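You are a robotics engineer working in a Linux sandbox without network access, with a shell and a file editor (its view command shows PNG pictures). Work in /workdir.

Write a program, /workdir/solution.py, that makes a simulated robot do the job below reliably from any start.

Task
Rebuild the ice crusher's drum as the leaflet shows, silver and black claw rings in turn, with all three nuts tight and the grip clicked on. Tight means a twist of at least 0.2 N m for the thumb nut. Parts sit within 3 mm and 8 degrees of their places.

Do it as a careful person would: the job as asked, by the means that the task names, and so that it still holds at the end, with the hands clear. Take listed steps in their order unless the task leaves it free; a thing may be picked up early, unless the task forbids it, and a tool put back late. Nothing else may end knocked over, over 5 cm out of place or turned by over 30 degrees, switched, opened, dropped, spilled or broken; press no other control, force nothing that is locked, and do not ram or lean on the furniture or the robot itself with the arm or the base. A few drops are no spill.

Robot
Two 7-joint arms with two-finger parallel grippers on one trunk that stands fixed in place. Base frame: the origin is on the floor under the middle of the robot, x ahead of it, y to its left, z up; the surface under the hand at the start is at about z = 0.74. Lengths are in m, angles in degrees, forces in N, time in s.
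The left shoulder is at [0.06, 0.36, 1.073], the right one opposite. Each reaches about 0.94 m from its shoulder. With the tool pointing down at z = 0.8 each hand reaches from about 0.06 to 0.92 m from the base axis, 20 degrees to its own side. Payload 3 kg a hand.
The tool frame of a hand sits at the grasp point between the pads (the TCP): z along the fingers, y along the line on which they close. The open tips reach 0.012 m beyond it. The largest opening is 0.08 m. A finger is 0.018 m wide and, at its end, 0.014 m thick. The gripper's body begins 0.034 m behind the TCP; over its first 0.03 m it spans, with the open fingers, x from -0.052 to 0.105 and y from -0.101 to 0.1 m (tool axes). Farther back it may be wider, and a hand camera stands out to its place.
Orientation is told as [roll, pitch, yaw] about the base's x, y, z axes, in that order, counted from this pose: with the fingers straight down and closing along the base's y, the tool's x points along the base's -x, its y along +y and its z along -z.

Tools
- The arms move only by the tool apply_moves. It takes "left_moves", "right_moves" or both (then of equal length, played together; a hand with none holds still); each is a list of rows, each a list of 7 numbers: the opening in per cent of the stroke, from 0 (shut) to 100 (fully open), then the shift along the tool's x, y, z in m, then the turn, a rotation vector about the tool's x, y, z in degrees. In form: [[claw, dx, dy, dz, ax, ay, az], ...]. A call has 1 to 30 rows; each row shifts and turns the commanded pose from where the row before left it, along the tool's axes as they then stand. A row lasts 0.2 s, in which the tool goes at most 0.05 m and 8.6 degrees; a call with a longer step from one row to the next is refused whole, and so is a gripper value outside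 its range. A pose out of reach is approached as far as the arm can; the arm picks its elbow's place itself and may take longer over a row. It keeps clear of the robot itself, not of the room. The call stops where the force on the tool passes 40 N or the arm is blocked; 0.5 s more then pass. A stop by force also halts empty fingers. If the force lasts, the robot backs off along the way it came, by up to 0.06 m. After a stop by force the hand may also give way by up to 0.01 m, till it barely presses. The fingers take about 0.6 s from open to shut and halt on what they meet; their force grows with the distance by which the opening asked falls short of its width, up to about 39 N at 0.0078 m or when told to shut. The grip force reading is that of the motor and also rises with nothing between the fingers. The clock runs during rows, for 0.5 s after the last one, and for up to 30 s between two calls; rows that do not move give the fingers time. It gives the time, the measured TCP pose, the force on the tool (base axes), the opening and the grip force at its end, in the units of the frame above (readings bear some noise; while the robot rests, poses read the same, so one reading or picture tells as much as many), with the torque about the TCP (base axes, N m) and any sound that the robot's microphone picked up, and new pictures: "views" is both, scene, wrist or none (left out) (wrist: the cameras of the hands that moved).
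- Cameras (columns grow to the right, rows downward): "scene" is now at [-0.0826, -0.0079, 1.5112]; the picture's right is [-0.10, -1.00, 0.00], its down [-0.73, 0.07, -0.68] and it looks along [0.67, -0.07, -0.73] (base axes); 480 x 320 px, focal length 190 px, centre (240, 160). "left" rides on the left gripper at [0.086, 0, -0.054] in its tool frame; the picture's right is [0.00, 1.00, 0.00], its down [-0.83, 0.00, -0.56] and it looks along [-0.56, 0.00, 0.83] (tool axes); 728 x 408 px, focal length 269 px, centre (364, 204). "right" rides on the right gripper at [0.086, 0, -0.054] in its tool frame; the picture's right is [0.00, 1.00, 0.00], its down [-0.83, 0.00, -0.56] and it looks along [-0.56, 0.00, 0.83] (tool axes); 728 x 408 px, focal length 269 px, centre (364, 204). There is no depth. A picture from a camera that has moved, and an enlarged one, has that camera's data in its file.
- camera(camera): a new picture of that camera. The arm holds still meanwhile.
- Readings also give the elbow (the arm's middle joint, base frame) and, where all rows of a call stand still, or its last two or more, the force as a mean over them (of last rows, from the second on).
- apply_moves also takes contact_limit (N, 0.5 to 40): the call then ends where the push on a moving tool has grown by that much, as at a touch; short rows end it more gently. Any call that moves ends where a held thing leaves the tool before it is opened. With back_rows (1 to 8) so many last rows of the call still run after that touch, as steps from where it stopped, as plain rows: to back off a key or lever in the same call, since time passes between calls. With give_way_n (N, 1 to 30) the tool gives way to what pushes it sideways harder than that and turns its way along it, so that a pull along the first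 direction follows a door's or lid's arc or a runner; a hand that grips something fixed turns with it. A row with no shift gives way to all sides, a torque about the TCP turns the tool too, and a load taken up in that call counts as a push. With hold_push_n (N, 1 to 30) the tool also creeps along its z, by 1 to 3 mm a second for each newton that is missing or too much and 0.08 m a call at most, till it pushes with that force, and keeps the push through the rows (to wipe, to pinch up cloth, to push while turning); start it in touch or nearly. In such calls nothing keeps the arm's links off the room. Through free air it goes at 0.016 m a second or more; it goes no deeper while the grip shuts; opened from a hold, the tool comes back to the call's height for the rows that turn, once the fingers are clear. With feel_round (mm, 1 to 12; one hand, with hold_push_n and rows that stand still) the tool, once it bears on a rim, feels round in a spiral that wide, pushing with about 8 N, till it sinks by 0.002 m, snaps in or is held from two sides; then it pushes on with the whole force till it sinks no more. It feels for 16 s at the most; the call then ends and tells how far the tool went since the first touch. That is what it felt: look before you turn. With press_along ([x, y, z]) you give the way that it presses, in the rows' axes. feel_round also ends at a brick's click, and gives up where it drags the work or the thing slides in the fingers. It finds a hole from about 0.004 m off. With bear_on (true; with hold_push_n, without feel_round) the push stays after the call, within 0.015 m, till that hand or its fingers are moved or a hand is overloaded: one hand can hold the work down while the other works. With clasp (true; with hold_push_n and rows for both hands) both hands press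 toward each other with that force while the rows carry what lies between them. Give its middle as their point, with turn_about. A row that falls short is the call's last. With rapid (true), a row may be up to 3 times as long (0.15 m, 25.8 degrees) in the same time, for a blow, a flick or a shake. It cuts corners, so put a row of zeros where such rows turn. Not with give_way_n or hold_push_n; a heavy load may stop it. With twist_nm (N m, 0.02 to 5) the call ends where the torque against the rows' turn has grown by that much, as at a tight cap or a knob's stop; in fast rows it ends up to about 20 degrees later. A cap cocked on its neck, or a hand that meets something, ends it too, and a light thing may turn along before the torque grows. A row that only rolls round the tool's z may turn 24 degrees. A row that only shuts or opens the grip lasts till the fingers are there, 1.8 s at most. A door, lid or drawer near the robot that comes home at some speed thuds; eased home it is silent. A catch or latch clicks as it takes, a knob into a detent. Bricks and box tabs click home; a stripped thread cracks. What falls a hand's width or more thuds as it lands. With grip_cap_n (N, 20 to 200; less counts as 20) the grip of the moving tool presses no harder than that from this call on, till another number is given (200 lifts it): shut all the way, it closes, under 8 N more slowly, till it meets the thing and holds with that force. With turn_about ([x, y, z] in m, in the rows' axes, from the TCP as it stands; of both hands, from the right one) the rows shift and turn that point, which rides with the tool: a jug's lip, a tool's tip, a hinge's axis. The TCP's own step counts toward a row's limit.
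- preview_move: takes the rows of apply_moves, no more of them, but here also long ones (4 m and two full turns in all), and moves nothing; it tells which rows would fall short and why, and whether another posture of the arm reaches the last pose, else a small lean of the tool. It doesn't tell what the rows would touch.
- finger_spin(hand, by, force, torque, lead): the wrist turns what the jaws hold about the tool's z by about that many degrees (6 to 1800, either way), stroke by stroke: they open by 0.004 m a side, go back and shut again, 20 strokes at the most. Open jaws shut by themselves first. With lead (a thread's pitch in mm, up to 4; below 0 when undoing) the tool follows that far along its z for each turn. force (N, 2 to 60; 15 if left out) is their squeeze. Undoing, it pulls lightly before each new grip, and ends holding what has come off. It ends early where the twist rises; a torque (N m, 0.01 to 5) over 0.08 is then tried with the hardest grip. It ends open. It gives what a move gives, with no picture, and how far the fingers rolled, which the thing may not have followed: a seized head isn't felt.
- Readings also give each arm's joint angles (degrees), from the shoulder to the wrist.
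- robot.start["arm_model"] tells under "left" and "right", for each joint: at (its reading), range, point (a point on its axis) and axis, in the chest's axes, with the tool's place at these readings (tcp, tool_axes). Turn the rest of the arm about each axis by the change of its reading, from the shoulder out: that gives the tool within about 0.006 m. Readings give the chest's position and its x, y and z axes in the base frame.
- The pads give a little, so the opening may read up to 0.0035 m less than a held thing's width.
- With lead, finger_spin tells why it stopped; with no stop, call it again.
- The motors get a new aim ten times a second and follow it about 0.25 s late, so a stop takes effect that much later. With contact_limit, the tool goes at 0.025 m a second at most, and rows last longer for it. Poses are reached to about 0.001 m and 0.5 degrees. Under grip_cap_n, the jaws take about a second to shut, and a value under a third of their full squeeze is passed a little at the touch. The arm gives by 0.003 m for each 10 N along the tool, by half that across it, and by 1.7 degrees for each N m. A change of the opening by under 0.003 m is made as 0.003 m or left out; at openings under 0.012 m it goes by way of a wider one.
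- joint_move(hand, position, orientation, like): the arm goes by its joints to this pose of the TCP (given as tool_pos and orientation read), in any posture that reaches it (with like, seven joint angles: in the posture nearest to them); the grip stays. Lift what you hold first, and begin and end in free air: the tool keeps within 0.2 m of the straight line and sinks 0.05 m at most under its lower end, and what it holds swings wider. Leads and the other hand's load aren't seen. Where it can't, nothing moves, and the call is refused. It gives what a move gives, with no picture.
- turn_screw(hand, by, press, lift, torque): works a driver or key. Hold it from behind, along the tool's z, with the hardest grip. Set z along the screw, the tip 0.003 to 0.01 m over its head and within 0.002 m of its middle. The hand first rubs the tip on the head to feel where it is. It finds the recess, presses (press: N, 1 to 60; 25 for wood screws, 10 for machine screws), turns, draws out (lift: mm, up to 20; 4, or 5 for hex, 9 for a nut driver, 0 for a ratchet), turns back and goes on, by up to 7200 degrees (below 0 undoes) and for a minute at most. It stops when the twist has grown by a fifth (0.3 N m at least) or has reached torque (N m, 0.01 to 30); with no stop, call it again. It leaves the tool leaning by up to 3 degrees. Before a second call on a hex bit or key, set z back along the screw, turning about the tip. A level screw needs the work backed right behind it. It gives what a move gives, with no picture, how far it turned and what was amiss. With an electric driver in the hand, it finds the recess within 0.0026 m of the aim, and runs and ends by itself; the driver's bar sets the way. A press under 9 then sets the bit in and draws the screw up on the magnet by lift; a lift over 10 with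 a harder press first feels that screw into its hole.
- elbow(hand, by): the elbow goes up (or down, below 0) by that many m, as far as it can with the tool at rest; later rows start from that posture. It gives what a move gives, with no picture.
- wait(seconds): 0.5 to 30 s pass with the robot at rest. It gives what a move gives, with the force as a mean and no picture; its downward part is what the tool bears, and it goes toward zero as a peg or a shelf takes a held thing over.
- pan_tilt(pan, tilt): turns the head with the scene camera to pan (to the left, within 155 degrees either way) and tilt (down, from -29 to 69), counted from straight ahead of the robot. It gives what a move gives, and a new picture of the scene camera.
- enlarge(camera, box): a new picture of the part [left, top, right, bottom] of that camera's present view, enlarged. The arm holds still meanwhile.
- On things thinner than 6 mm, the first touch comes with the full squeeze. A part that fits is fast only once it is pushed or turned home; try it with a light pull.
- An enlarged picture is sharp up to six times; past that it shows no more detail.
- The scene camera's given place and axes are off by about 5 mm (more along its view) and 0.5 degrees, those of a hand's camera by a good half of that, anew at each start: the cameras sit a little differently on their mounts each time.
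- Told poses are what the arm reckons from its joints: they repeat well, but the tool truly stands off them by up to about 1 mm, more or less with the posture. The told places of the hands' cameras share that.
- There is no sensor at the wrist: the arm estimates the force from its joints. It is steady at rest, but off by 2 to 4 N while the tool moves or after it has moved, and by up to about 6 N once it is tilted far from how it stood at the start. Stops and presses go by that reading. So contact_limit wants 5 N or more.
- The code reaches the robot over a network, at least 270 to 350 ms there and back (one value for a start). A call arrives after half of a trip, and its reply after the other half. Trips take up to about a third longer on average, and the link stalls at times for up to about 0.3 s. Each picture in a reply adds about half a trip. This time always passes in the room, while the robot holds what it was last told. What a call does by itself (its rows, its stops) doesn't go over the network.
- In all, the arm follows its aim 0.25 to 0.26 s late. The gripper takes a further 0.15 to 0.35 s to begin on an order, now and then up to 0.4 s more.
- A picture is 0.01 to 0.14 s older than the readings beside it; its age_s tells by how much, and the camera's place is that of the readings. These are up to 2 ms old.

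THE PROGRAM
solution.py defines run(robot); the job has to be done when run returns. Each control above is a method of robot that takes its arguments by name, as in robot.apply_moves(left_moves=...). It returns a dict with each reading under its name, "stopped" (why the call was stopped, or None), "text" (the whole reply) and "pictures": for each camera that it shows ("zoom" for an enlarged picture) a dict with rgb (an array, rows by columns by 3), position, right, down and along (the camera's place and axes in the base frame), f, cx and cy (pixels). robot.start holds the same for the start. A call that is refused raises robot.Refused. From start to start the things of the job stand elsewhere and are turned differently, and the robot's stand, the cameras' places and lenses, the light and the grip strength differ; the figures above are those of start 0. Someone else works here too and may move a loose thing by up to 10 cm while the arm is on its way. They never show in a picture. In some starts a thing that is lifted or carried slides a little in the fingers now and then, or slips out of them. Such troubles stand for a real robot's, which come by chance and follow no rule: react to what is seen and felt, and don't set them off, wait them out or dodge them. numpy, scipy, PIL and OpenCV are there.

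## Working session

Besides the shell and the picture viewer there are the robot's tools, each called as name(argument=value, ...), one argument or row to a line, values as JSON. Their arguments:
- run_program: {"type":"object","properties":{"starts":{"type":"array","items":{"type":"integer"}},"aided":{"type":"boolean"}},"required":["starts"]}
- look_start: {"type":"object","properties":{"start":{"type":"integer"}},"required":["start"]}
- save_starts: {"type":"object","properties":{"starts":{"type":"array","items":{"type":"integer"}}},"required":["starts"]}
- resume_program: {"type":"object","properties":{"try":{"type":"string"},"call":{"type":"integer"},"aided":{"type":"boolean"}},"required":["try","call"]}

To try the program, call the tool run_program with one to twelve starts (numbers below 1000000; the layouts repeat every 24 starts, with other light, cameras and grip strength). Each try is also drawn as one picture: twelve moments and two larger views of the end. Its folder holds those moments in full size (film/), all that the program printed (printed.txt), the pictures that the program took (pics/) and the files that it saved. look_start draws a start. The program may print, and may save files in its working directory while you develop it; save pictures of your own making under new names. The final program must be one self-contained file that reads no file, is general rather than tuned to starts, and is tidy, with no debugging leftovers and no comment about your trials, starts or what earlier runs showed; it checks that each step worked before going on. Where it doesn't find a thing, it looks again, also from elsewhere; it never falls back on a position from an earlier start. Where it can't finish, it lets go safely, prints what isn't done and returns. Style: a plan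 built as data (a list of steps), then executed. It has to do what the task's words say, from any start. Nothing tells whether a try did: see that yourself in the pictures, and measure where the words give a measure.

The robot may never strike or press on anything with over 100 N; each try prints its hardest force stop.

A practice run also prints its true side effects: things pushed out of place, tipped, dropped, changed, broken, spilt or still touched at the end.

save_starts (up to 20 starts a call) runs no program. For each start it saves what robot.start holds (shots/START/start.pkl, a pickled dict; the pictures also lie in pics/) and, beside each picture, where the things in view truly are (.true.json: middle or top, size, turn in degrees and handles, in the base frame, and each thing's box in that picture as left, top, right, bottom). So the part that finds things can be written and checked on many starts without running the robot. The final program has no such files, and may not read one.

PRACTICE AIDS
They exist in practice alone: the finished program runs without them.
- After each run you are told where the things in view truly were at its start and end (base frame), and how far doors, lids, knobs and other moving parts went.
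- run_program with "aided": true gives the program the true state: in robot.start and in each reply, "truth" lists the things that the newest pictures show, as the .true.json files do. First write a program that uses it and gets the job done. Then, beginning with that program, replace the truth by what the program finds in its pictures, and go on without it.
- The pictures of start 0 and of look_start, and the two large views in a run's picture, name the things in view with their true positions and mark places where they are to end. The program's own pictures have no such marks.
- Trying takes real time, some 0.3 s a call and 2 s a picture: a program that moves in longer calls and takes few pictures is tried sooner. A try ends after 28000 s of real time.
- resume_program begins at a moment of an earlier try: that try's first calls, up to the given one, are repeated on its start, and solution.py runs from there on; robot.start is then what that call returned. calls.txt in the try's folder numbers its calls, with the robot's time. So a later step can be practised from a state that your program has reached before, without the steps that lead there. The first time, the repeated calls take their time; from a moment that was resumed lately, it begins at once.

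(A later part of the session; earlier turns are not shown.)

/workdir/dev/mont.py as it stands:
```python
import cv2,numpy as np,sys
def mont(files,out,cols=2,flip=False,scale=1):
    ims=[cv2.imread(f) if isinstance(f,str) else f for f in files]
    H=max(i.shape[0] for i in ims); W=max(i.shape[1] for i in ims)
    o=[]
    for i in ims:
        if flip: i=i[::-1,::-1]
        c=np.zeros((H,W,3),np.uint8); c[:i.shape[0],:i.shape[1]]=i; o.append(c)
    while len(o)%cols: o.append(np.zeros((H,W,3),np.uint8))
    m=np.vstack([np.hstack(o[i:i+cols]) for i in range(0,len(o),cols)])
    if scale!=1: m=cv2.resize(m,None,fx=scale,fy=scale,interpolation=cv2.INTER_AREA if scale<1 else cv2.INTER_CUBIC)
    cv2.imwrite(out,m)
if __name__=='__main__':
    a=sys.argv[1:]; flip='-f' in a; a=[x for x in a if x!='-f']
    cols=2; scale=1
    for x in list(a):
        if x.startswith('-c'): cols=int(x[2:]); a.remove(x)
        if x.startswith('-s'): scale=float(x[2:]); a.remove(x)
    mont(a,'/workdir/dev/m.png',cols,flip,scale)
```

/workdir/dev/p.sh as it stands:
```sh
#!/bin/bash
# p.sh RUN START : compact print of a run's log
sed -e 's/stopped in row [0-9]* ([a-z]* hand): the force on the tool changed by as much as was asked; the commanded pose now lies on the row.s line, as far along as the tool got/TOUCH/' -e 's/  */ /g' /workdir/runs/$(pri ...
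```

```bash
cd /workdir; dev/p.sh 26 3 170 | awk '/comb 6/{f=1} f' | head -64; echo; dev/p.sh 26 2 170 | grep -v "inspect\|inhand\| base \| check" | awk '/top plate/{f=1} f' | head -50
```

```text
comb 6: no comb for it is to be seen
 base 0.66 [709.15 14.74 765.8 -0.03 0.03 -89.28]
 check 0.34 [ 0.06 0.7 -7.9 -0.47 1.19 0.08]
survey 842s [709.36 14.77 765.5 0. 0. -89.28] nut:37 top :33 bush:33 cran:30 nut:29 nut:13 grip:9 comb:2
875s comb 6: left over at [575. 4. 766.] spin -23 [-0. 0.] in part [ 0. 27. 0.] lean 180 skew 0 w 16 open 28 crowd 0.0
 inspect 0.66 [ 598.87 -6.48 765.96 179.78 -0.29 -113. ] 
 inhand 0.51 [-0.15 0.14 -0.24 0.14 -0.14 0.53] w 16.6
 ! elbow r 917s 0.670 [ 90.6 -80.2 -88.3 149.8 9.5 29.7 -176.1] False
 ! elbow r 919s 0.584 [ 88.6 -46.2 -84. 145.4 56.9 48.2 -208.8] False
 ! elbow r 921s 0.648 [ 94.1 -69.5 -87.6 146.6 37.8 34.4 -208.6] False
 ! elbow r 922s 0.648 [ 94.1 -69.4 -87.6 146.6 37.9 34.5 -208.6] False
 inhand 0.56 [-0.1 0.01 0.1 0.05 0.01 -0.01] w 16.6
 ! elbow r 924s 0.622 [ 111.4 -83.6 -88.4 145.7 22.8 14. -198.4] False
 inhand 0.79 [ 1.22 0.05 -1.22 0.02 0.29 -0.17] w 45.1
 ! elbow r 927s 0.622 [ 111.4 -83.6 -88.4 145.5 22.8 14.1 -198.4] False
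 ! elbow r 930s 0.582 [ 122.4 -86.9 -88.7 142.1 19.5 6. -196.6] False
 ! elbow r 932s 0.582 [ 122.4 -86.2 -88.6 142.1 19.6 6. -196.2] False
 ! elbow r 946s 0.520 [ 124.8 -53.1 -89.3 132.4 34.9 17.8 -151.7] False
 inhand 0.84 [ 0.36 -0.13 -0.5 -0.08 0.22 -0.33] w 16.6
 base 0.67 [708.52 14.27 765.34 -0.39 0.05 -89.33]
 on post at 95.1
 check 0.80 [-0.35 -0.24 1.88 -0.53 -0.06 -0.47]
974s top plate: right home at [ 734. -156. 767.] spin -0 [0. 0.] in part [ 47. -30. 14.] lean 0 skew 0 w 18 open 30 crowd 0.5
 inspect 0.90 [ 764.39 -110.46 751.51 -0.09 0.23 -90.07] 
 ! r 985s [ 734.8 -157.3 774.4] F [-1.1 0.8 -1.4] w 29.7 TOUCH
 ! r 987s [ 735.4 -156.9 774.6] F [-1. 1. -0.7] w 29.7 TOUCH
top plate: the fingers did not get hold of the top plate
 ! elbow r 995s 0.609 [ 53. -62.4 -57. 153.5 -49.3 78.4 30.8] False
 base 0.66 [708.59 14.97 765.22 0. 0.13 -89.03]
 check 0.18 [ 0.12 0.16 2.02 0.59 -0.52 -0.07]
survey 1048s [708.53 14.73 765.34 0. 0. -89.03] top :35 cran:27 nut:27 bush:26 nut:25 nut:23 grip:-8
1048s top plate: right home at [ 794. -156. 767.] spin -0 [0. 0.] in part [47. 30. 14.] lean 0 skew 0 w 18 open 30 crowd 0.5
 inspect 0.85 [ 764.29 -110.17 751.66 -0.15 0.25 -90.08] 
 ! r 1092s [ 794.7 -158.6 942.3] F [-1.2 1.4 -1.1] w 0.0 stopped in row 4 (right hand): the held thing left the tool; the commanded pose is now the measured one
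top plate: the right hand was stopped on its way: stopped in row 4 (right hand): the held thing left the tool; the commanded pose is now the measured one
 base 0.69 [708.91 14.82 765.36 0.01 0.08 -89. ]
 check 0.19 [-0.38 0.29 4.37 0.59 -0.57 -0.18]
survey 1148s [708.89 14.66 765.34 0. 0. -89. ] bush:26 nut:19 cran:18 nut:17 top :10 nut:8 grip:-12
1148s top plate: NO CHOICE
 inhand 0.65 [ 0.28 -0.39 -0.35 0.01 -0.21 -0.09] w 8.5
1192s holds base [708.61 14.38 765.68 0.21 -0.01 -88.88] [0.1 0.2 3.3]
 ! l 1194s [708.6 14.5 955.7] F [ 0. -0.1 2.5] w 0.0 stopped in row 3 (left hand): the held thing left the tool; the commanded pose is now the measured one
top plate: the left hand was stopped on its way: stopped in row 3 (left hand): the held thing left the tool; the commanded pose is now the measured one
 base 0.23 [711.57 15.93 765.7 0.03 -0.04 -89.38]
 check 0.19 [ 0.05 0.29 46.65 -0.19 0.33 0.29]
survey 1246s [708.44 14.8 765.33 0. 0. -88.97] nut:37 bush:35 nut:27 cran:24 top :18 nut:1 grip:-47
1246s top plate: right aside at [784. -83. 767.] spin 1 [0. 1.] in part [ 0. 0. 14.] lean 0 skew 0 w 40 open 52 crowd 0.7
 inspect 0.85 [783.29 -84.64 752.02 0.25 1.47 0.09] 
 ! r 1285s [785.1 -83.5 785.3] F [-4.2 0.9 3.7] w 52.0 TOUCH
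 ! r 1287s [785.1 -83.8 785.3] F [-0.2 0.9 -1.4] w 52.0 TOUCH
top plate: the fingers did not get hold of the top plate
 base 0.13 [707.76 14.4 765.47 -0.03 0.02 -88.99]
 check 0.20 [-0.01 0.51 51.74 0.1 -0.42 -2.21]
survey 1344s [708.44 14.8 765.33 0. 0. -88.97] cran:32 nut:27 nut:27 nut:24 top :23 bush:18
1344s top plate: right aside at [806. -83. 767.] spin 0 [0. 1.] in part [22. 0. 14.] lean 0 skew 0 w 40 open 52 crowd 1.2
 inspect 0.82 [783.52 -84.45 752.29 0.2 1.51 0.11] 
 ! r 1383s [807.8 -84.4 785.3] F [0.2 1.3 0.3] w 52.0 TOUCH
 ! r 1385s [807.6 -84.2 785.2] F [-1.1 0.5 0.1] w 52.0 TOUCH
top plate: the fingers did not get hold of the top plate
 base 0.15 [707.26 14.37 764.99 0.06 0.01 -88.63]
 check 0.18 [-0.09 0.13 20.13 -0.22 0.55 -0.99]
survey 1445s [708.44 14.8 765.33 0. 0. -88.97] bush:33 cran:27 nut:18 nut:15 nut:6 top :-5 grip:-11
1445s top plate: right aside at [784. -84. 768.] spin 1 [0. 1.] in part [ 0. 0. 14.] lean 0 skew 0 w 40 open 47 crowd 6.6
 inspect 0.82 [783.48 -84.46 751.72 0.22 1.28 0.03] 

520s top plate: right home at [ 734. -108. 767.] spin 0 [ 0. -0.] in part [ 47. -30. 14.] lean 0 skew 0 w 18 open 30 crowd 0.5
 on post at 85.8
552s bush: right home at [ 595. -241. 773.] spin 75 [-0. 0.] in part [ 0. 0. 12.] lean 0 skew 0 w 28 open 40 crowd 0.0
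 ! r 575s [707.3 59.9 898.4] F [ 0.7 1.2 -0.1] w 26.6 TOUCH
 push 10 {} [707.3 59.9 898.4] -> [707.3 59.9 898.1] [0.5 2. 9.2] 
 ! r 579s [707.7 61. 887.1] F [ 5.5 3.3 -1.7] w 26.6 TOUCH
 push 8 {'twist_nm': 0.4} [707.7 61. 887.1] -> [707.6 60.8 872.5] [1.5 2.8 6.4] 
 on post at 96.3
 ! r 597s [708.1 63.5 886.8] F [0.3 0.4 0.4] w 15.7 TOUCH
 ! r 600s [707.7 63.9 885.4] F [0.6 1.3 2.9] w 15.7 TOUCH
 ! r 603s [709.2 64.7 885.6] F [-0.7 0.7 4.3] w 15.7 stopped in row 10 (right hand): the force on the tool passed its limit at 43 N (the readings are from after the stop)
609s first rod nut: left home at [452. -13. 754.] spin -90 [-0. -0.] in part [ 0. 0. 14.] lean 0 skew 0 w 27 open 39 crowd 0.0
 ! l 632s [737.7 16.3 883.5] F [-0.5 -1.9 0.6] w 25.6 TOUCH
 push 10 {} [737.7 16.3 883.5] -> [737.9 17.4 879.2] [-3.7 1.6 5.2] 
 ! l 636s [737.8 17.4 879.2] F [-0.4 -1.5 1.1] w 25.6 TOUCH
 on post at 100.2
 spin 703s [738.4 17.8 876.2] [0.41, -0.06, 0.1] fingers rolled: 1040.0 strokes: 7
 spin 766s [738.5 18. 873.2] [0.26, -0.07, -0.03] fingers rolled: 900.0 strokes: 6
 spin 790s [738.3 17.9 873.7] [0.21, -0.3, -0.05] fingers rolled: 47.0 strokes: 2 stopped: the twist at the wrist rose to the torque asked for
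 spin 806s [738.5 18.3 873.6] [0.39, -0.07, -0.06] fingers rolled: 29.0 strokes: 2 stopped: the twist at the wrist rose to the torque asked for
813s second rod nut: right home at [ 480. -104. 754.] spin 75 [0. 0.] in part [ 0. 0. 14.] lean 0 skew 0 w 27 open 39 crowd 0.0
 ! r 836s [676.9 13.4 883.5] F [-0.3 -0.4 -1.6] w 25.6 TOUCH
 push 10 {} [676.9 13.4 883.5] -> [677.3 14. 879.7] [-1.6 -0.8 11. ] 
 ! r 840s [677.3 14. 879.7] F [ 0. -0.7 0.1] w 25.6 TOUCH
 on post at 101.0
 spin 906s [678.3 17.6 877.2] [-0.12, 0.09, 0.14] fingers rolled: 1060.0 strokes: 7
 spin 970s [678.5 17.8 874.3] [-0.23, 0.08, 0.13] fingers rolled: 900.0 strokes: 6
 spin 994s [678.9 16.6 874.4] [0.03, 0.03, 0.1] fingers rolled: 37.0 strokes: 2 stopped: the twist at the wrist rose to the torque asked for
 spin 1008s [678.7 16.9 874.5] [-0.24, 0.22, 0.12] fingers rolled: 1.0 strokes: 2 stopped: the twist at the wrist rose to the torque asked for
1014s crank: left home at [542. 183. 769.] spin 17 [ -2. -11.] in part [ 0. 0. 14.] lean 0 skew 0 w 24 open 36 crowd 0.0
 on post at 108.1
1044s thumb nut: left home at [505. -35. 759.] spin 171 [ 4. -36.] in part [ 0. 0. 14.] lean 0 skew 0 w 27 open 39 crowd 0.0
 ! l 1059s [501.7 -34.3 760. ] F [-1.5 -2.4 1.5] w 38.7 TOUCH
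 ! l 1076s [708.5 64.9 913. ] F [-0.9 -2.1 -0.7] w 26.2 TOUCH
 on post at 132.1
 spin 1140s [708.5 64.4 911.7] [0.3, 0.03, -0.07] fingers rolled: 1060.0 strokes: 7
 spin 1203s [709.7 64.4 910.9] [0.26, -0.12, -0.07] fingers rolled: 900.0 strokes: 6
 spin 1238s [708.6 64.8 910.3] [0.28, 0.02, 0.03] fingers rolled: 184.0 strokes: 4 stopped: the twist at the wrist rose to the torque asked for
 spin 1268s [708.6 64.9 910.2] [0.3, -0.11, -0.1] fingers rolled: 200.0 strokes: 4
 spin 1281s [708.7 64.9 910.2] [0.23, -0.12, -0.16] fingers rolled: 1.0 strokes: 2 stopped: the twist at the wrist rose to the torque asked for
1282s grip: left over at [740. 171. 773.] spin -101 [-29. 6.] in part [-5. 10. 20.] lean 90 skew 0 w 40 open 52 crowd 3.8
 ! elbow r 1337s 0.497 [ 37.7 -44.4 -30.4 168.8 29.1 20.4 -94.2] False
 ! elbow r 1341s 0.505 [ 60.2 -37.1 -37.4 157.5 111.3 14.6 -204.9] False
 ! r 1383s [712.7 142.1 921.8] F [-0.6 2.5 0.7] w 20.8 TOUCH
 on post at 125.6
 ! short r 1389s [712.3 141.4 978.2 0.1 -7.2 59.5] goal [712.29 142.02 992.81 0. 0. 59.53] [-134.8 -70.9 145. 24.3 36.3 82.6 -28.3] right hand out of reach, approached as
grip: the right hand was stopped on its way: it fell short
 ! short r 1393s [ 707.6 135.8 1022.9 0.1 -7.2 59.5] goal [ 709.19 135.96 1027.81 0.1 -7.2 59.5 ] [-135.8 -66.2 150.3 25.1 30.4 85.1 -27.6] right hand out of reach, appro
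 ! elbow r 1398s 0.551 [-137.5 51.5 130.6 155. -39.5 69.6 22.4] False
 ! l 1416s [715. 143.8 935.1] F [-1. -2.6 0.2] w 0.0 heard: snap TOUCH
```

```bash
cd /workdir; ls runs/026_start9 | grep -n jpg | tail -32 | tr '\n' ' '; for s in 2 3 5 8 9; do echo "== $s"; dev/p.sh 26 $s 150 | grep -c "held thing left"; dev/p.sh 26 $s 150 | grep "elbow\|thud\|^[a-z].*: " | grep -v "^survey" | head -12; done
```

```text
57:d056_inhand.jpg 58:d057_base.jpg 59:d058_check.jpg 60:d059_inspect.jpg 61:d060_inhand.jpg 62:d061_base.jpg 63:d062_check.jpg 64:d063_base.jpg 65:d064_check.jpg 66:d065_inspect.jpg 67:d066_inhand.jpg 68:d067_base.jpg 69:d068_check.jpg 70:d069_inspect.jpg 71:d070_inhand.jpg 72:d071_base.jpg 73:d072_check.jpg 74:d073_base.jpg 75:d074_check.jpg 77:d076_map.jpg 78:d077_base.jpg 79:d078_check.jpg 81:d080_map.jpg 82:d081_base.jpg 83:d082_check.jpg 85:d084_map.jpg 86:d085_base.jpg 87:d086_check.jpg 89:d088_map.jpg 90:d089_base.jpg 91:d090_check.jpg 93:d092_map.jpg == 2
0
 ! r 149s [684. 17.2 872.3] F [ 0.4 0.4 -0.8] w 22.4 heard: thud
 ! elbow r 1337s 0.497 [ 37.7 -44.4 -30.4 168.8 29.1 20.4 -94.2] False
 ! elbow r 1341s 0.505 [ 60.2 -37.1 -37.4 157.5 111.3 14.6 -204.9] False
grip: the right hand was stopped on its way: it fell short
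 ! elbow r 1398s 0.551 [-137.5 51.5 130.6 155. -39.5 69.6 22.4] False
== 3
9
 ! l 232s [711.8 24.1 956.7] F [ 0.1 -0.4 0.8] w 0.0 heard: thud stopped in row 12 (left hand): the held thing left the tool; the commanded pose is no
silver ring 3: the left hand was stopped on its way: stopped in row 12 (left hand): the held thing left the tool; the commanded pose is now the measur
comb 3: it is not on its seat
comb 5: it is not on its seat
comb 5: it is not on its seat
comb 5: the right hand was stopped on its way: stopped in row 4 (right hand): the held thing left the tool; the commanded pose is now the measured one
comb 6: no comb for it is to be seen
 ! elbow r 917s 0.670 [ 90.6 -80.2 -88.3 149.8 9.5 29.7 -176.1] False
 ! elbow r 919s 0.584 [ 88.6 -46.2 -84. 145.4 56.9 48.2 -208.8] False
 ! elbow r 921s 0.648 [ 94.1 -69.5 -87.6 146.6 37.8 34.4 -208.6] False
 ! elbow r 922s 0.648 [ 94.1 -69.4 -87.6 146.6 37.9 34.5 -208.6] False
 ! elbow r 924s 0.622 [ 111.4 -83.6 -88.4 145.7 22.8 14. -198.4] False
== 5
0
silver ring 1: the ring is not where it was seen
thumb nut: the fingers did not get hold of the nut
thumb nut: there is no way to take the nut
thumb nut: the fingers did not get hold of the nut
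thumb nut: there is no way to take the nut
thumb nut: there is no way to take the nut
thumb nut: the fingers did not get hold of the nut
== 8
0
 ! r 141s [ 685.6 -130.4 870.2] F [ 0.3 0.4 -0.7] w 22.1 heard: thud
comb 3: it is not on its seat
== 9
4
 ! l 245s [771. 106.6 948.4] F [-0.1 0. -0.1] w 0.0 heard: thud stopped in row 3 (left hand): the held thing left the tool; the commanded pose is now 
silver ring 3: the left hand was stopped on its way: stopped in row 3 (left hand): the held thing left the tool; the commanded pose is now the measure
 ! r 520s [ 583.9 -320.6 955.6] F [ 0.7 -0.5 -1.1] w 0.0 heard: thud stopped in row 13 (right hand): the held thing left the tool; the commanded pose 
comb 5: the right hand was stopped on its way: stopped in row 13 (right hand): the held thing left the tool; the commanded pose is now the measured on
comb 6: it is not on its seat
top plate: it is not on its seat
top plate: no top plate for it is to be seen
top plate: no top plate for it is to be seen
top plate: no top plate for it is to be seen
top plate: no top plate for it is to be seen
top plate: no top plate for it is to be seen
```

```bash
cd /workdir; grep -c "held thing left" runs/*/printed.txt | grep -v ":0"; ls -d runs/02[0-5]_* | tr '\n' ' '; echo; dev/p.sh 26 3 150 | sed -n 3,112p | grep -v "^ base"
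```

```text
runs/020_start0/printed.txt:3
runs/020_start3/printed.txt:5
runs/026_start1/printed.txt:4
runs/026_start3/printed.txt:9
runs/026_start9/printed.txt:4
runs/020_start0 runs/020_start1 runs/020_start2 runs/020_start3 runs/020_start5 runs/020_start6 runs/020_start7 runs/020_start8 runs/021_start5 runs/022_start5 runs/023_start0 runs/023_start2 runs/023_start5 runs/023_start7 runs/024_start10 runs/024_start11 runs/024_start9 runs/025_start1 runs/025_start3 runs/025_start5 runs/025_start6 runs/025_start8 
survey 56s [708.93 15.33 764.91 -0.12 -0.01 -89.98] bush:32 top :32 ringS:32 nut:31 ring:31 comb:28 nut:28 ring:28 comb:26 ringS:26 comb:21 cran:20 ri
90s silver ring 1: left home at [764. 171. 771.] spin -17 [0. 0.] in part [ 0. 0. 18.] lean 0 skew 0 w 26 open 38 crowd 0.0
 inspect 0.80 [763.96 170.13 751.24 0.06 -0.15 73.07] shade 0.51
 inhand 0.79 [ 0.52 0.72 0.2 0.23 -0.07 0.03] w 23.7
 on post at 86.5
 check 0.73 [ 0.02 0.37 -0.29 0.1 -0.16 -0.43]
124s comb 1: right home at [ 752. -291. 771.] spin -3 [ 0. -0.] in part [ 0. -22. 19.] lean 0 skew 0 w 16 open 28 crowd 0.0
 inspect 0.81 [ 773.02 -292.26 752.6 -0.6 0.24 -93.07] 
 inhand 0.84 [ 0.71 0.21 -0.17 0.35 -0.2 0.31] w 16.6
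 ! r 147s [686.6 -31.7 887.1] F [-0.1 -0.1 -0.7] w 16.6 TOUCH
 push 10 {} [686.6 -31.7 887.1] -> [686.7 -31.5 876.6] [-8.9 -3.1 10. ] 
 ! short r 151s [686.8 -31.6 865. 0.3 0.7 0.3] goal [686.7 -31.5 870.57 0.3 0.7 0.3 ] [23.7 42. 4.8 87.6 -3.4 51. 29.1] 
 on post at 81.4
 check 0.84 [-0.47 -0.14 2.05 -0.59 0.3 0.07]
159s black ring 2: left home at [554. 230. 771.] spin -48 [ 0. -0.] in part [ 0. 0. 18.] lean 0 skew 0 w 26 open 38 crowd 0.0
 inspect 0.81 [555.22 229.08 750.77 0.14 -0.13 41.98] shade -1.28
 inhand 0.86 [ 0.2 -0.35 0.25 0.14 -0.16 -0. ] w 23.7
 on post at 86.3
 check 0.67 [ 0.33 0.09 -1.41 -0.04 -0.02 1.24]
185s comb 2: left home at [460. -3. 754.] spin -41 [ 0. -0.] in part [ 0. -22. 14.] lean 0 skew 0 w 16 open 28 crowd 0.0
 inspect 0.88 [ 476.2 -17.29 740.12 -0.33 0.27 -130.74] 
 inhand 0.84 [ 0.02 0.38 -0.06 0.27 -0.14 1.32] w 16.6
 on post at 91.0
 check 0.91 [-0.27 -0.61 1.21 -0.31 0.27 0.09]
214s silver ring 3: left home at [817. 309. 771.] spin -18 [0. 1.] in part [ 0. 0. 18.] lean 0 skew 0 w 26 open 38 crowd 0.0
 inspect 0.78 [816.63 308.18 751.34 4.27 0.41 72.71] shade 0.12
 ! l 232s [711.8 24.1 956.7] F [ 0.1 -0.4 0.8] w 0.0 heard: thud stopped in row 12 (left hand): the held thing left the tool; the commanded pose is no
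silver ring 3: the left hand was stopped on its way: stopped in row 12 (left hand): the held thing left the tool; the commanded pose is now the measur
 check 0.23 [-0.02 0.02 13.97 0.35 0.12 0.61]
survey 285s [708.31 15. 765.31 0. 0. -89.78] cran:37 top :36 nut:32 comb:29 bush:26 comb:25 nut:24 nut:24 ring:23 ringS:19 comb:17 ring:17 ringS:1 gri
318s silver ring 3: left home at [730. 83. 781.] spin -92 [-21. -0.] in part [ 0. 0. 18.] lean 0 skew 0 w 26 open 38 crowd 0.0
 inspect 0.79 [729.75 76.43 762.56 21.41 0.68 177.54] shade 0.62
 inhand 0.81 [-1.07 -0.65 1. 0.01 -0.12 0.06] w 23.7
 on post at 86.8
 check 0.72 [ 0.39 -0.13 -0.02 -0.07 -0.1 0.5 ]
354s comb 3: right home at [ 758. -202. 766.] spin 14 [-0. -0.] in part [ 0. -22. 14.] lean 0 skew 0 w 16 open 28 crowd 0.0
 inspect 0.86 [ 735.84 -207.46 752.33 0.32 -0.02 104.36] 
 inhand 0.82 [ 0.88 -0.21 -0.17 0.5 0.06 1.15] w 16.6
 ! r 383s [687.8 -30.9 884. ] F [-1. 1.9 -0.2] w 16.6 TOUCH
 push 10 {} [687.8 -30.9 884. ] -> [687. -31.4 882.8] [-6.8 0.6 10.7] 
 ! r 387s [687.3 -31.6 883.1] F [-2.7 0.7 0.6] w 16.6 TOUCH
 ! r 389s [686.6 -31.8 882.8] F [-0.5 2.2 -2.1] w 16.6 stopped in row 5 (right hand): the torque grew by the amount asked; the commanded pose is now t
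 push 8 {'twist_nm': 0.4} [687.3 -31.6 883.1] -> [686.6 -31.8 882.8] [-0.5 2.2 -2.1] stopped in row 5 (right hand): the torque grew by the amount aske
 ! r 390s [686.4 -31.8 882.7] F [-1.6 1.4 -1.4] w 16.6 TOUCH
 ! r 395s [685.9 -32.3 837.1] F [ 0.6 0.1 -1.1] w 16.6 the right tool went since the first touch: [-0.0009, -0.0003, -0.0455] stopped in row 8 (right 
 push 10 {'feel_round': 2} [686.4 -31.8 882.7] -> [685.9 -32.3 837.1] [ 0.6 0.1 -1.1] the right tool went since the first touch: [-0.0009, -0.0003, -0
 on post at 92.3
 check 0.76 [ 0.11 -0.07 2.55 1.27 -0.12 -0.23]
comb 3: it is not on its seat
 check 0.85 [-0.01 -1.04 1.38 -0.26 0.45 -0.19]
 check 0.85 [-0. -0.9 1.01 -0.03 0.47 -0.2 ]
421s black ring 4: left home at [661. 252. 771.] spin -28 [0. 0.] in part [ 0. 0. 18.] lean 0 skew 0 w 26 open 38 crowd 0.0
 inspect 0.78 [662.02 251.21 750.92 0.16 0.05 2.02] shade -1.43
 inhand 0.81 [ 0.23 -0.48 0.34 -0.03 -0.08 0.01] w 23.7
 on post at 87.3
 check 0.71 [ 0.16 -0.01 -0.94 -0.25 -0.08 0.3 ]
454s comb 4: right home at [ 566. -258. 766.] spin -21 [ 0. -0.] in part [ 0. 27. 14.] lean 0 skew 0 w 16 open 28 crowd 0.0
 inspect 0.92 [ 542.02 -248.69 752.26 -0.39 -0.06 -110.86] 
 inhand 0.77 [ 1.25 -0.56 -0.24 -0.16 -0.01 -0.21] w 16.6
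 ! r 479s [737.5 -32.1 882.9] F [-0.5 0.9 -1.1] w 16.6 TOUCH
 push 10 {} [737.5 -32.1 882.9] -> [737.1 -32. 851.6] [-3.5 1.2 0. ] 
 on post at 62.2
 check 0.83 [ 0.02 -0.55 1.19 -0.18 0.15 -0.45]
490s silver ring 5: left home at [509. 331. 769.] spin -134 [ 10. -17.] in part [ 0. 0. 18.] lean 0 skew 0 w 26 open 38 crowd 0.0
 inspect 0.78 [515.51 333.47 749.94 15.91 -13.61 -47.7 ] shade -0.08
499s silver ring 5: left home at [509. 333. 768.] spin 44 [ 1. -21.] in part [ 0. 0. 18.] lean 0 skew 0 w 26 open 38 crowd 0.6
 inspect 0.86 [515.15 333.19 749.56 15.8 -13.51 -47.74] shade -0.40
 inhand 0.79 [ 0.02 1.19 5.4 -0.11 -0.08 -0.19] w 23.5
 on post at 81.8
 check 0.72 [ 0.29 0.15 0.37 -0.09 0.12 0.25]
547s comb 5: right home at [ 671. -250. 771.] spin 20 [-0. -0.] in part [ 0. 27. 19.] lean 0 skew 0 w 16 open 28 crowd 0.5
 inspect 0.81 [ 645.87 -259.59 752.23 -0.14 0.06 -70.12] 
 inhand 0.84 [ 1.05 -0.66 -0.45 0.15 0.24 1.74] w 16.6
 ! r 571s [738.1 -31.8 887.7] F [-1.1 0.2 -1.5] w 16.6 TOUCH
 push 10 {} [738.1 -31.8 887.7] -> [737.4 -31.5 870.1] [-9. -2.6 9.3] 
 ! r 575s [739.2 -31.5 864.3] F [-0.2 -0.2 -1.8] w 16.6 TOUCH
 on post at 80.0
 check 0.48 [-0.21 0.19 32.43 -0.06 0.21 -0. ]
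comb 5: it is not on its seat
 check 0.44 [-0.11 0.36 38.01 0.26 -0.21 -0.48]
survey 633s [709.21 14.77 765.43 0. 0. -89.87] cran:27 ring:23 top :22 bush:20 nut:19 nut:16 nut:6 comb:0 grip:-5
633s comb 5: right home at [ 485. -326. 760.] spin -33 [10. -7.] in part [ 0. -22. 19.] lean 0 skew 0 w 16 open 28 crowd 0.0
 inspect 0.86 [ 505.56 -334.73 741.93 -0.59 11.97 -123.09] 
 inhand 0.84 [ 0.59 -0.06 0.34 0.17 -0.29 0.26] w 16.1
 on post at 86.3
 check 0.81 [-0.33 -0.47 15.69 -0.56 -0.09 0.21]
comb 5: it is not on its seat
 check 0.86 [-0.49 0.14 15.04 0.03 -0.32 0.1 ]
701s comb 5: right home at [687. -32. 847.] spin 15 [-0. 0.] in part [ 0. -22. 10.] lean 0 skew 15 w 16 open 33 crowd 0.0
 inspect 0.73 [709.63 -31.77 835.95 -0.31 0.32 -89.68] 
 ! r 716s [686.8 -32.5 954.2] F [-1.2 0.6 -0.4] w 0.0 stopped in row 4 (right hand): the held thing left the tool; the commanded pose is now the measu
comb 5: the right hand was stopped on its way: stopped in row 4 (right hand): the held thing left the tool; the commanded pose is now the measured one
 check 0.81 [ 0.36 -0.68 2.57 -1.35 -0.5 0.15]
725s comb 5: right home at [684. -33. 843.] spin 1 [ -0. -14.] in part [ -0. -25. 19.] lean 15 skew 0 w 16 open 28 crowd 0.4
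```

```bash
cd /workdir; ls runs/026_start3 | grep jpg | sed -n 42,66p | tr '\n' ' '; python3 dev/mont.py -c3 -s0.7 runs/026_start9/d070_inhand.jpg runs/026_start9/d072_check.jpg runs/026_start9/d074_check.jpg $(ls runs/026_start3/*check.jpg | sed -n 13,15p)
```

```text
d044_check.jpg d045_inspect.jpg d046_inspect.jpg d047_inhand.jpg d048_base.jpg d049_check.jpg d050_inspect.jpg d051_inhand.jpg d052_base.jpg d053_check.jpg d054_base.jpg d055_check.jpg d057_map.jpg d058_inspect.jpg d059_inhand.jpg d060_base.jpg d061_check.jpg d062_base.jpg d063_check.jpg d064_inspect.jpg d065_base.jpg d066_check.jpg d067_inspect.jpg d068_inhand.jpg d069_base.jpg 
```

View /workdir/dev/m.png

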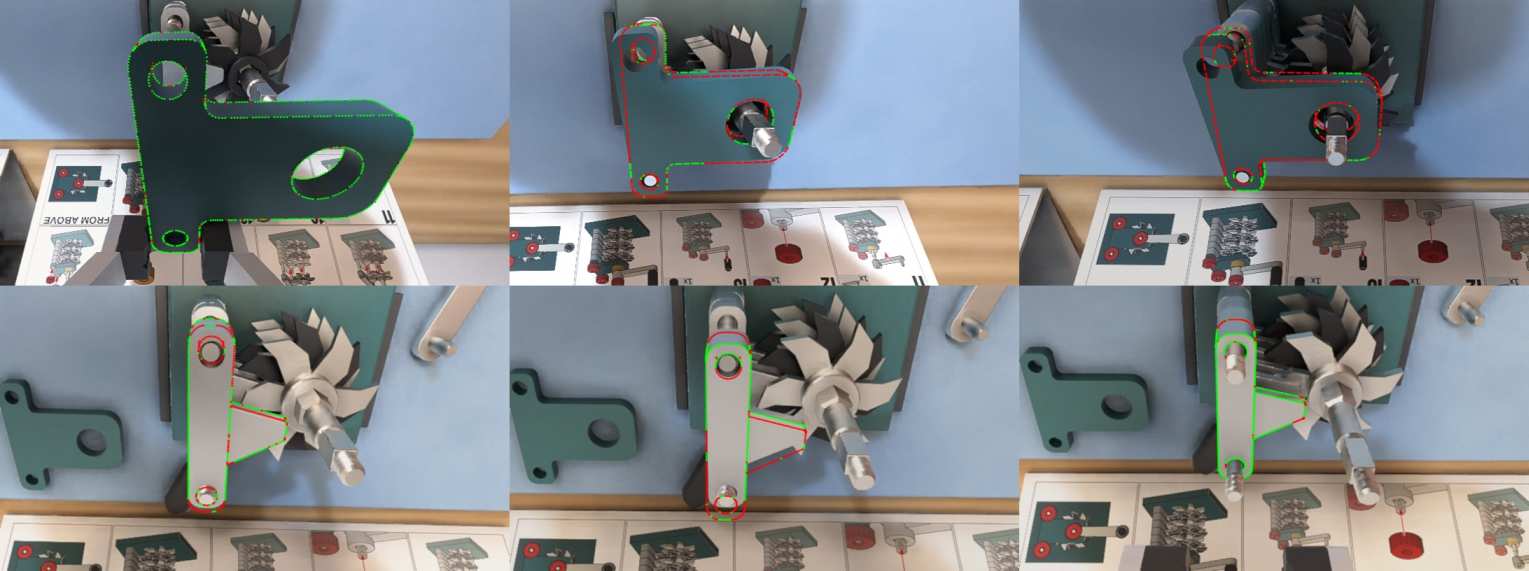

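```bash
cd /workdir; ls shots | head -30 | tr '\n' ' '; python3 - <<'P'
import json,glob
f=sorted(glob.glob('shots/3/pics/*.true.json'))
print(f)
d=json.load(open(f[-1]))
L=d if isinstance(d,list) else d.get('things',d)
for t in L:
    if not any(k in t['name'] for k in ('ring','comb')): print(json.dumps(t)[:260])
print([t for t in L if 'comb' in t['name']][0])
P
ls runs/026_start3/pics | head -8; ls runs/026_start3/pics | wc -l
```

```text
0 1 10 11 2 3 4 5 6 7 8 9 ['shots/3/pics/000_left.true.json', 'shots/3/pics/000_right.true.json', 'shots/3/pics/000_scene.true.json']
{"name": "top plate", "centre": [0.763, -0.129, 0.757], "size": [0.078, 0.078, 0.01], "yaw": -90.0, "tilt": 0, "foot_top_z": [0.752, 0.762], "box": [243, 137, 257, 147]}
{"name": "brass bush", "centre": [0.528, -0.157, 0.763], "size": [0.028, 0.028, 0.022], "yaw": 173.0, "tilt": 0, "foot_top_z": [0.752, 0.774]}
{"name": "crank arm", "centre": [0.657, 0.113, 0.767], "size": [0.102, 0.023, 0.03], "yaw": 157.0, "tilt": 0, "foot_top_z": [0.752, 0.782], "box": [202, 148, 213, 164]}
{"name": "thumb nut", "centre": [0.461, -0.095, 0.746], "size": [0.027, 0.027, 0.012], "yaw": 29.0, "tilt": 0, "foot_top_z": [0.74, 0.752]}
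{'name': 'comb piece', 'centre': [0.545, -0.239, 0.759], 'size': [0.04, 0.075, 0.014], 'yaw': -111.0, 'tilt': 0, 'foot_top_z': [0.752, 0.766], 'box': [271, 164, 280, 176]}
000_left.json
000_left.png
000_right.json
000_right.png
000_scene.json
000_scene.png
005_zoom.json
005_zoom.png
508
```

```bash
cd /workdir; python3 - <<'P'
import pickle,numpy as np
np.set_printoptions(precision=4,suppress=True,linewidth=150)
s=pickle.load(open('shots/3/start.pkl','rb'))
for side in ('left','right'):
    m=s['arm_model'][side]
    for k,v in m.items(): print(side,k,np.array(v).tolist())
print(s['chest position'],s['chest axes'],s['left_tool_pos'],s['left_elbow'])
P
```

```text
left at [5.48, -8.67, 4.8, 125.17, 0.8, 63.47, 9.85]
left range [[-164.0, 164.0], [-99.0, 99.0], [-164.0, 164.0], [6.0, 174.0], [-164.0, 164.0], [-33.0, 179.0], [-209.0, 119.0]]
left point [[0.06, 0.36, 0.0], [0.06, 0.36, 0.0], [0.0126, 0.3646, 0.3124], [0.0928, 0.3499, 0.3248], [0.4674, 0.2836, 0.2271], [0.4674, 0.2836, 0.2271], [0.5541, 0.2685, 0.1201]]
left axis [[0.0, 0.0, -1.0], [0.0955, 0.9954, 0.0], [0.1501, -0.0144, -0.9886], [0.1775, 0.984, 0.0126], [-0.8815, 0.1533, 0.4466], [0.1714, 0.9852, 0.0001], [-0.0001, -0.0001, 1.0]]
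left slides [False, False, False, False, False, False, False]
left tcp [0.5541, 0.2685, 0.0201]
left tool_axes [[-1.0, 0.0004, -0.0001], [0.0004, 1.0, 0.0001], [0.0001, 0.0001, -1.0]]
right at [13.58, 3.97, 5.02, 115.19, -0.39, 60.83, 18.78]
right range [[-164.0, 164.0], [-99.0, 99.0], [-164.0, 164.0], [6.0, 174.0], [-164.0, 164.0], [-33.0, 179.0], [-209.0, 119.0]]
right point [[0.06, -0.36, 0.0], [0.06, -0.36, 0.0], [0.0813, -0.3549, 0.3152], [0.1593, -0.3286, 0.3096], [0.515, -0.2082, 0.1946], [0.515, -0.2082, 0.1946], [0.5984, -0.1799, 0.0876]]
right axis [[0.0, 0.0, 1.0], [-0.2348, 0.972, 0.0], [0.0673, 0.0163, 0.9976], [-0.3187, 0.9478, 0.0061], [0.8269, 0.2812, -0.487], [-0.3219, 0.9468, 0.0001], [0.0003, 0.0002, -1.0]]
right slides [False, False, False, False, False, False, False]
right tcp [0.5984, -0.1799, -0.0124]
right tool_axes [[-1.0, 0.0001, -0.0003], [0.0001, 1.0, 0.0002], [0.0003, 0.0002, -1.0]]
[0.0001, 0.0001, 1.0731] [[1.0, -0.0002, 0.0], [0.0002, 1.0, 0.0], [0.0, 0.0, 1.0]] [0.5541, 0.2685, 1.093] [0.093, 0.3501, 1.3979]
```

```bash
cd /workdir; dev/p.sh 26 5 170 | awk '/thumb nut/{f=1} f' | head -8; ls runs/026_start5/*.jpg | tail -14 | xargs -n1 basename | tr '\n' ' '; python3 dev/mont.py -c2 -s0.9 $(ls runs/026_start5/*inspect.jpg | tail -1) $(ls runs/026_start5/film/*.png | tail -2 | head -1) $(ls runs/026_start5/*map.jpg | tail -1); ls runs/026_start5/film
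```

```text
1133s thumb nut: right aside at [ 778. -285. 761.] spin 80 [-0. 7.] in part [ 1. 5. 14.] lean 30 skew 0 w 27 open 34 crowd 0.4
 inspect 0.55 [ 776.46 -284.08 745.92 29.32 -2.01 3.39] 
 ! r 1142s [ 782.8 -286.8 804. ] F [-0.5 1.9 -0.5] w 33.5 TOUCH
 ! r 1143s [ 781.9 -286.7 798.5] F [-0.2 1.2 -0.3] w 33.5 TOUCH
thumb nut: the fingers did not get hold of the nut
 base 0.65 [709.05 66.32 765.11 0.11 -0.1 -90.2 ]
 check 0.13 [ 0.48 0.42 0.69 -0.9 0.04 1.16]
survey 1195s [708.47 66.5 765.84 0. 0. -90.2 ] grip:0 nut:-14
d083_base.jpg d084_check.jpg d086_map.jpg d087_inspect.jpg d088_base.jpg d089_check.jpg d091_map.jpg d092_base.jpg d093_check.jpg d095_map.jpg d096_base.jpg d097_check.jpg d099_map.jpg d100_inspect.jpg 00_0s.png
01_36s.png
02_104s.png
03_148s.png
04_244s.png
05_353s.png
06_441s.png
07_606s.png
08_894s.png
09_1164s.png
10_1377s.png
11_1603s.png
```

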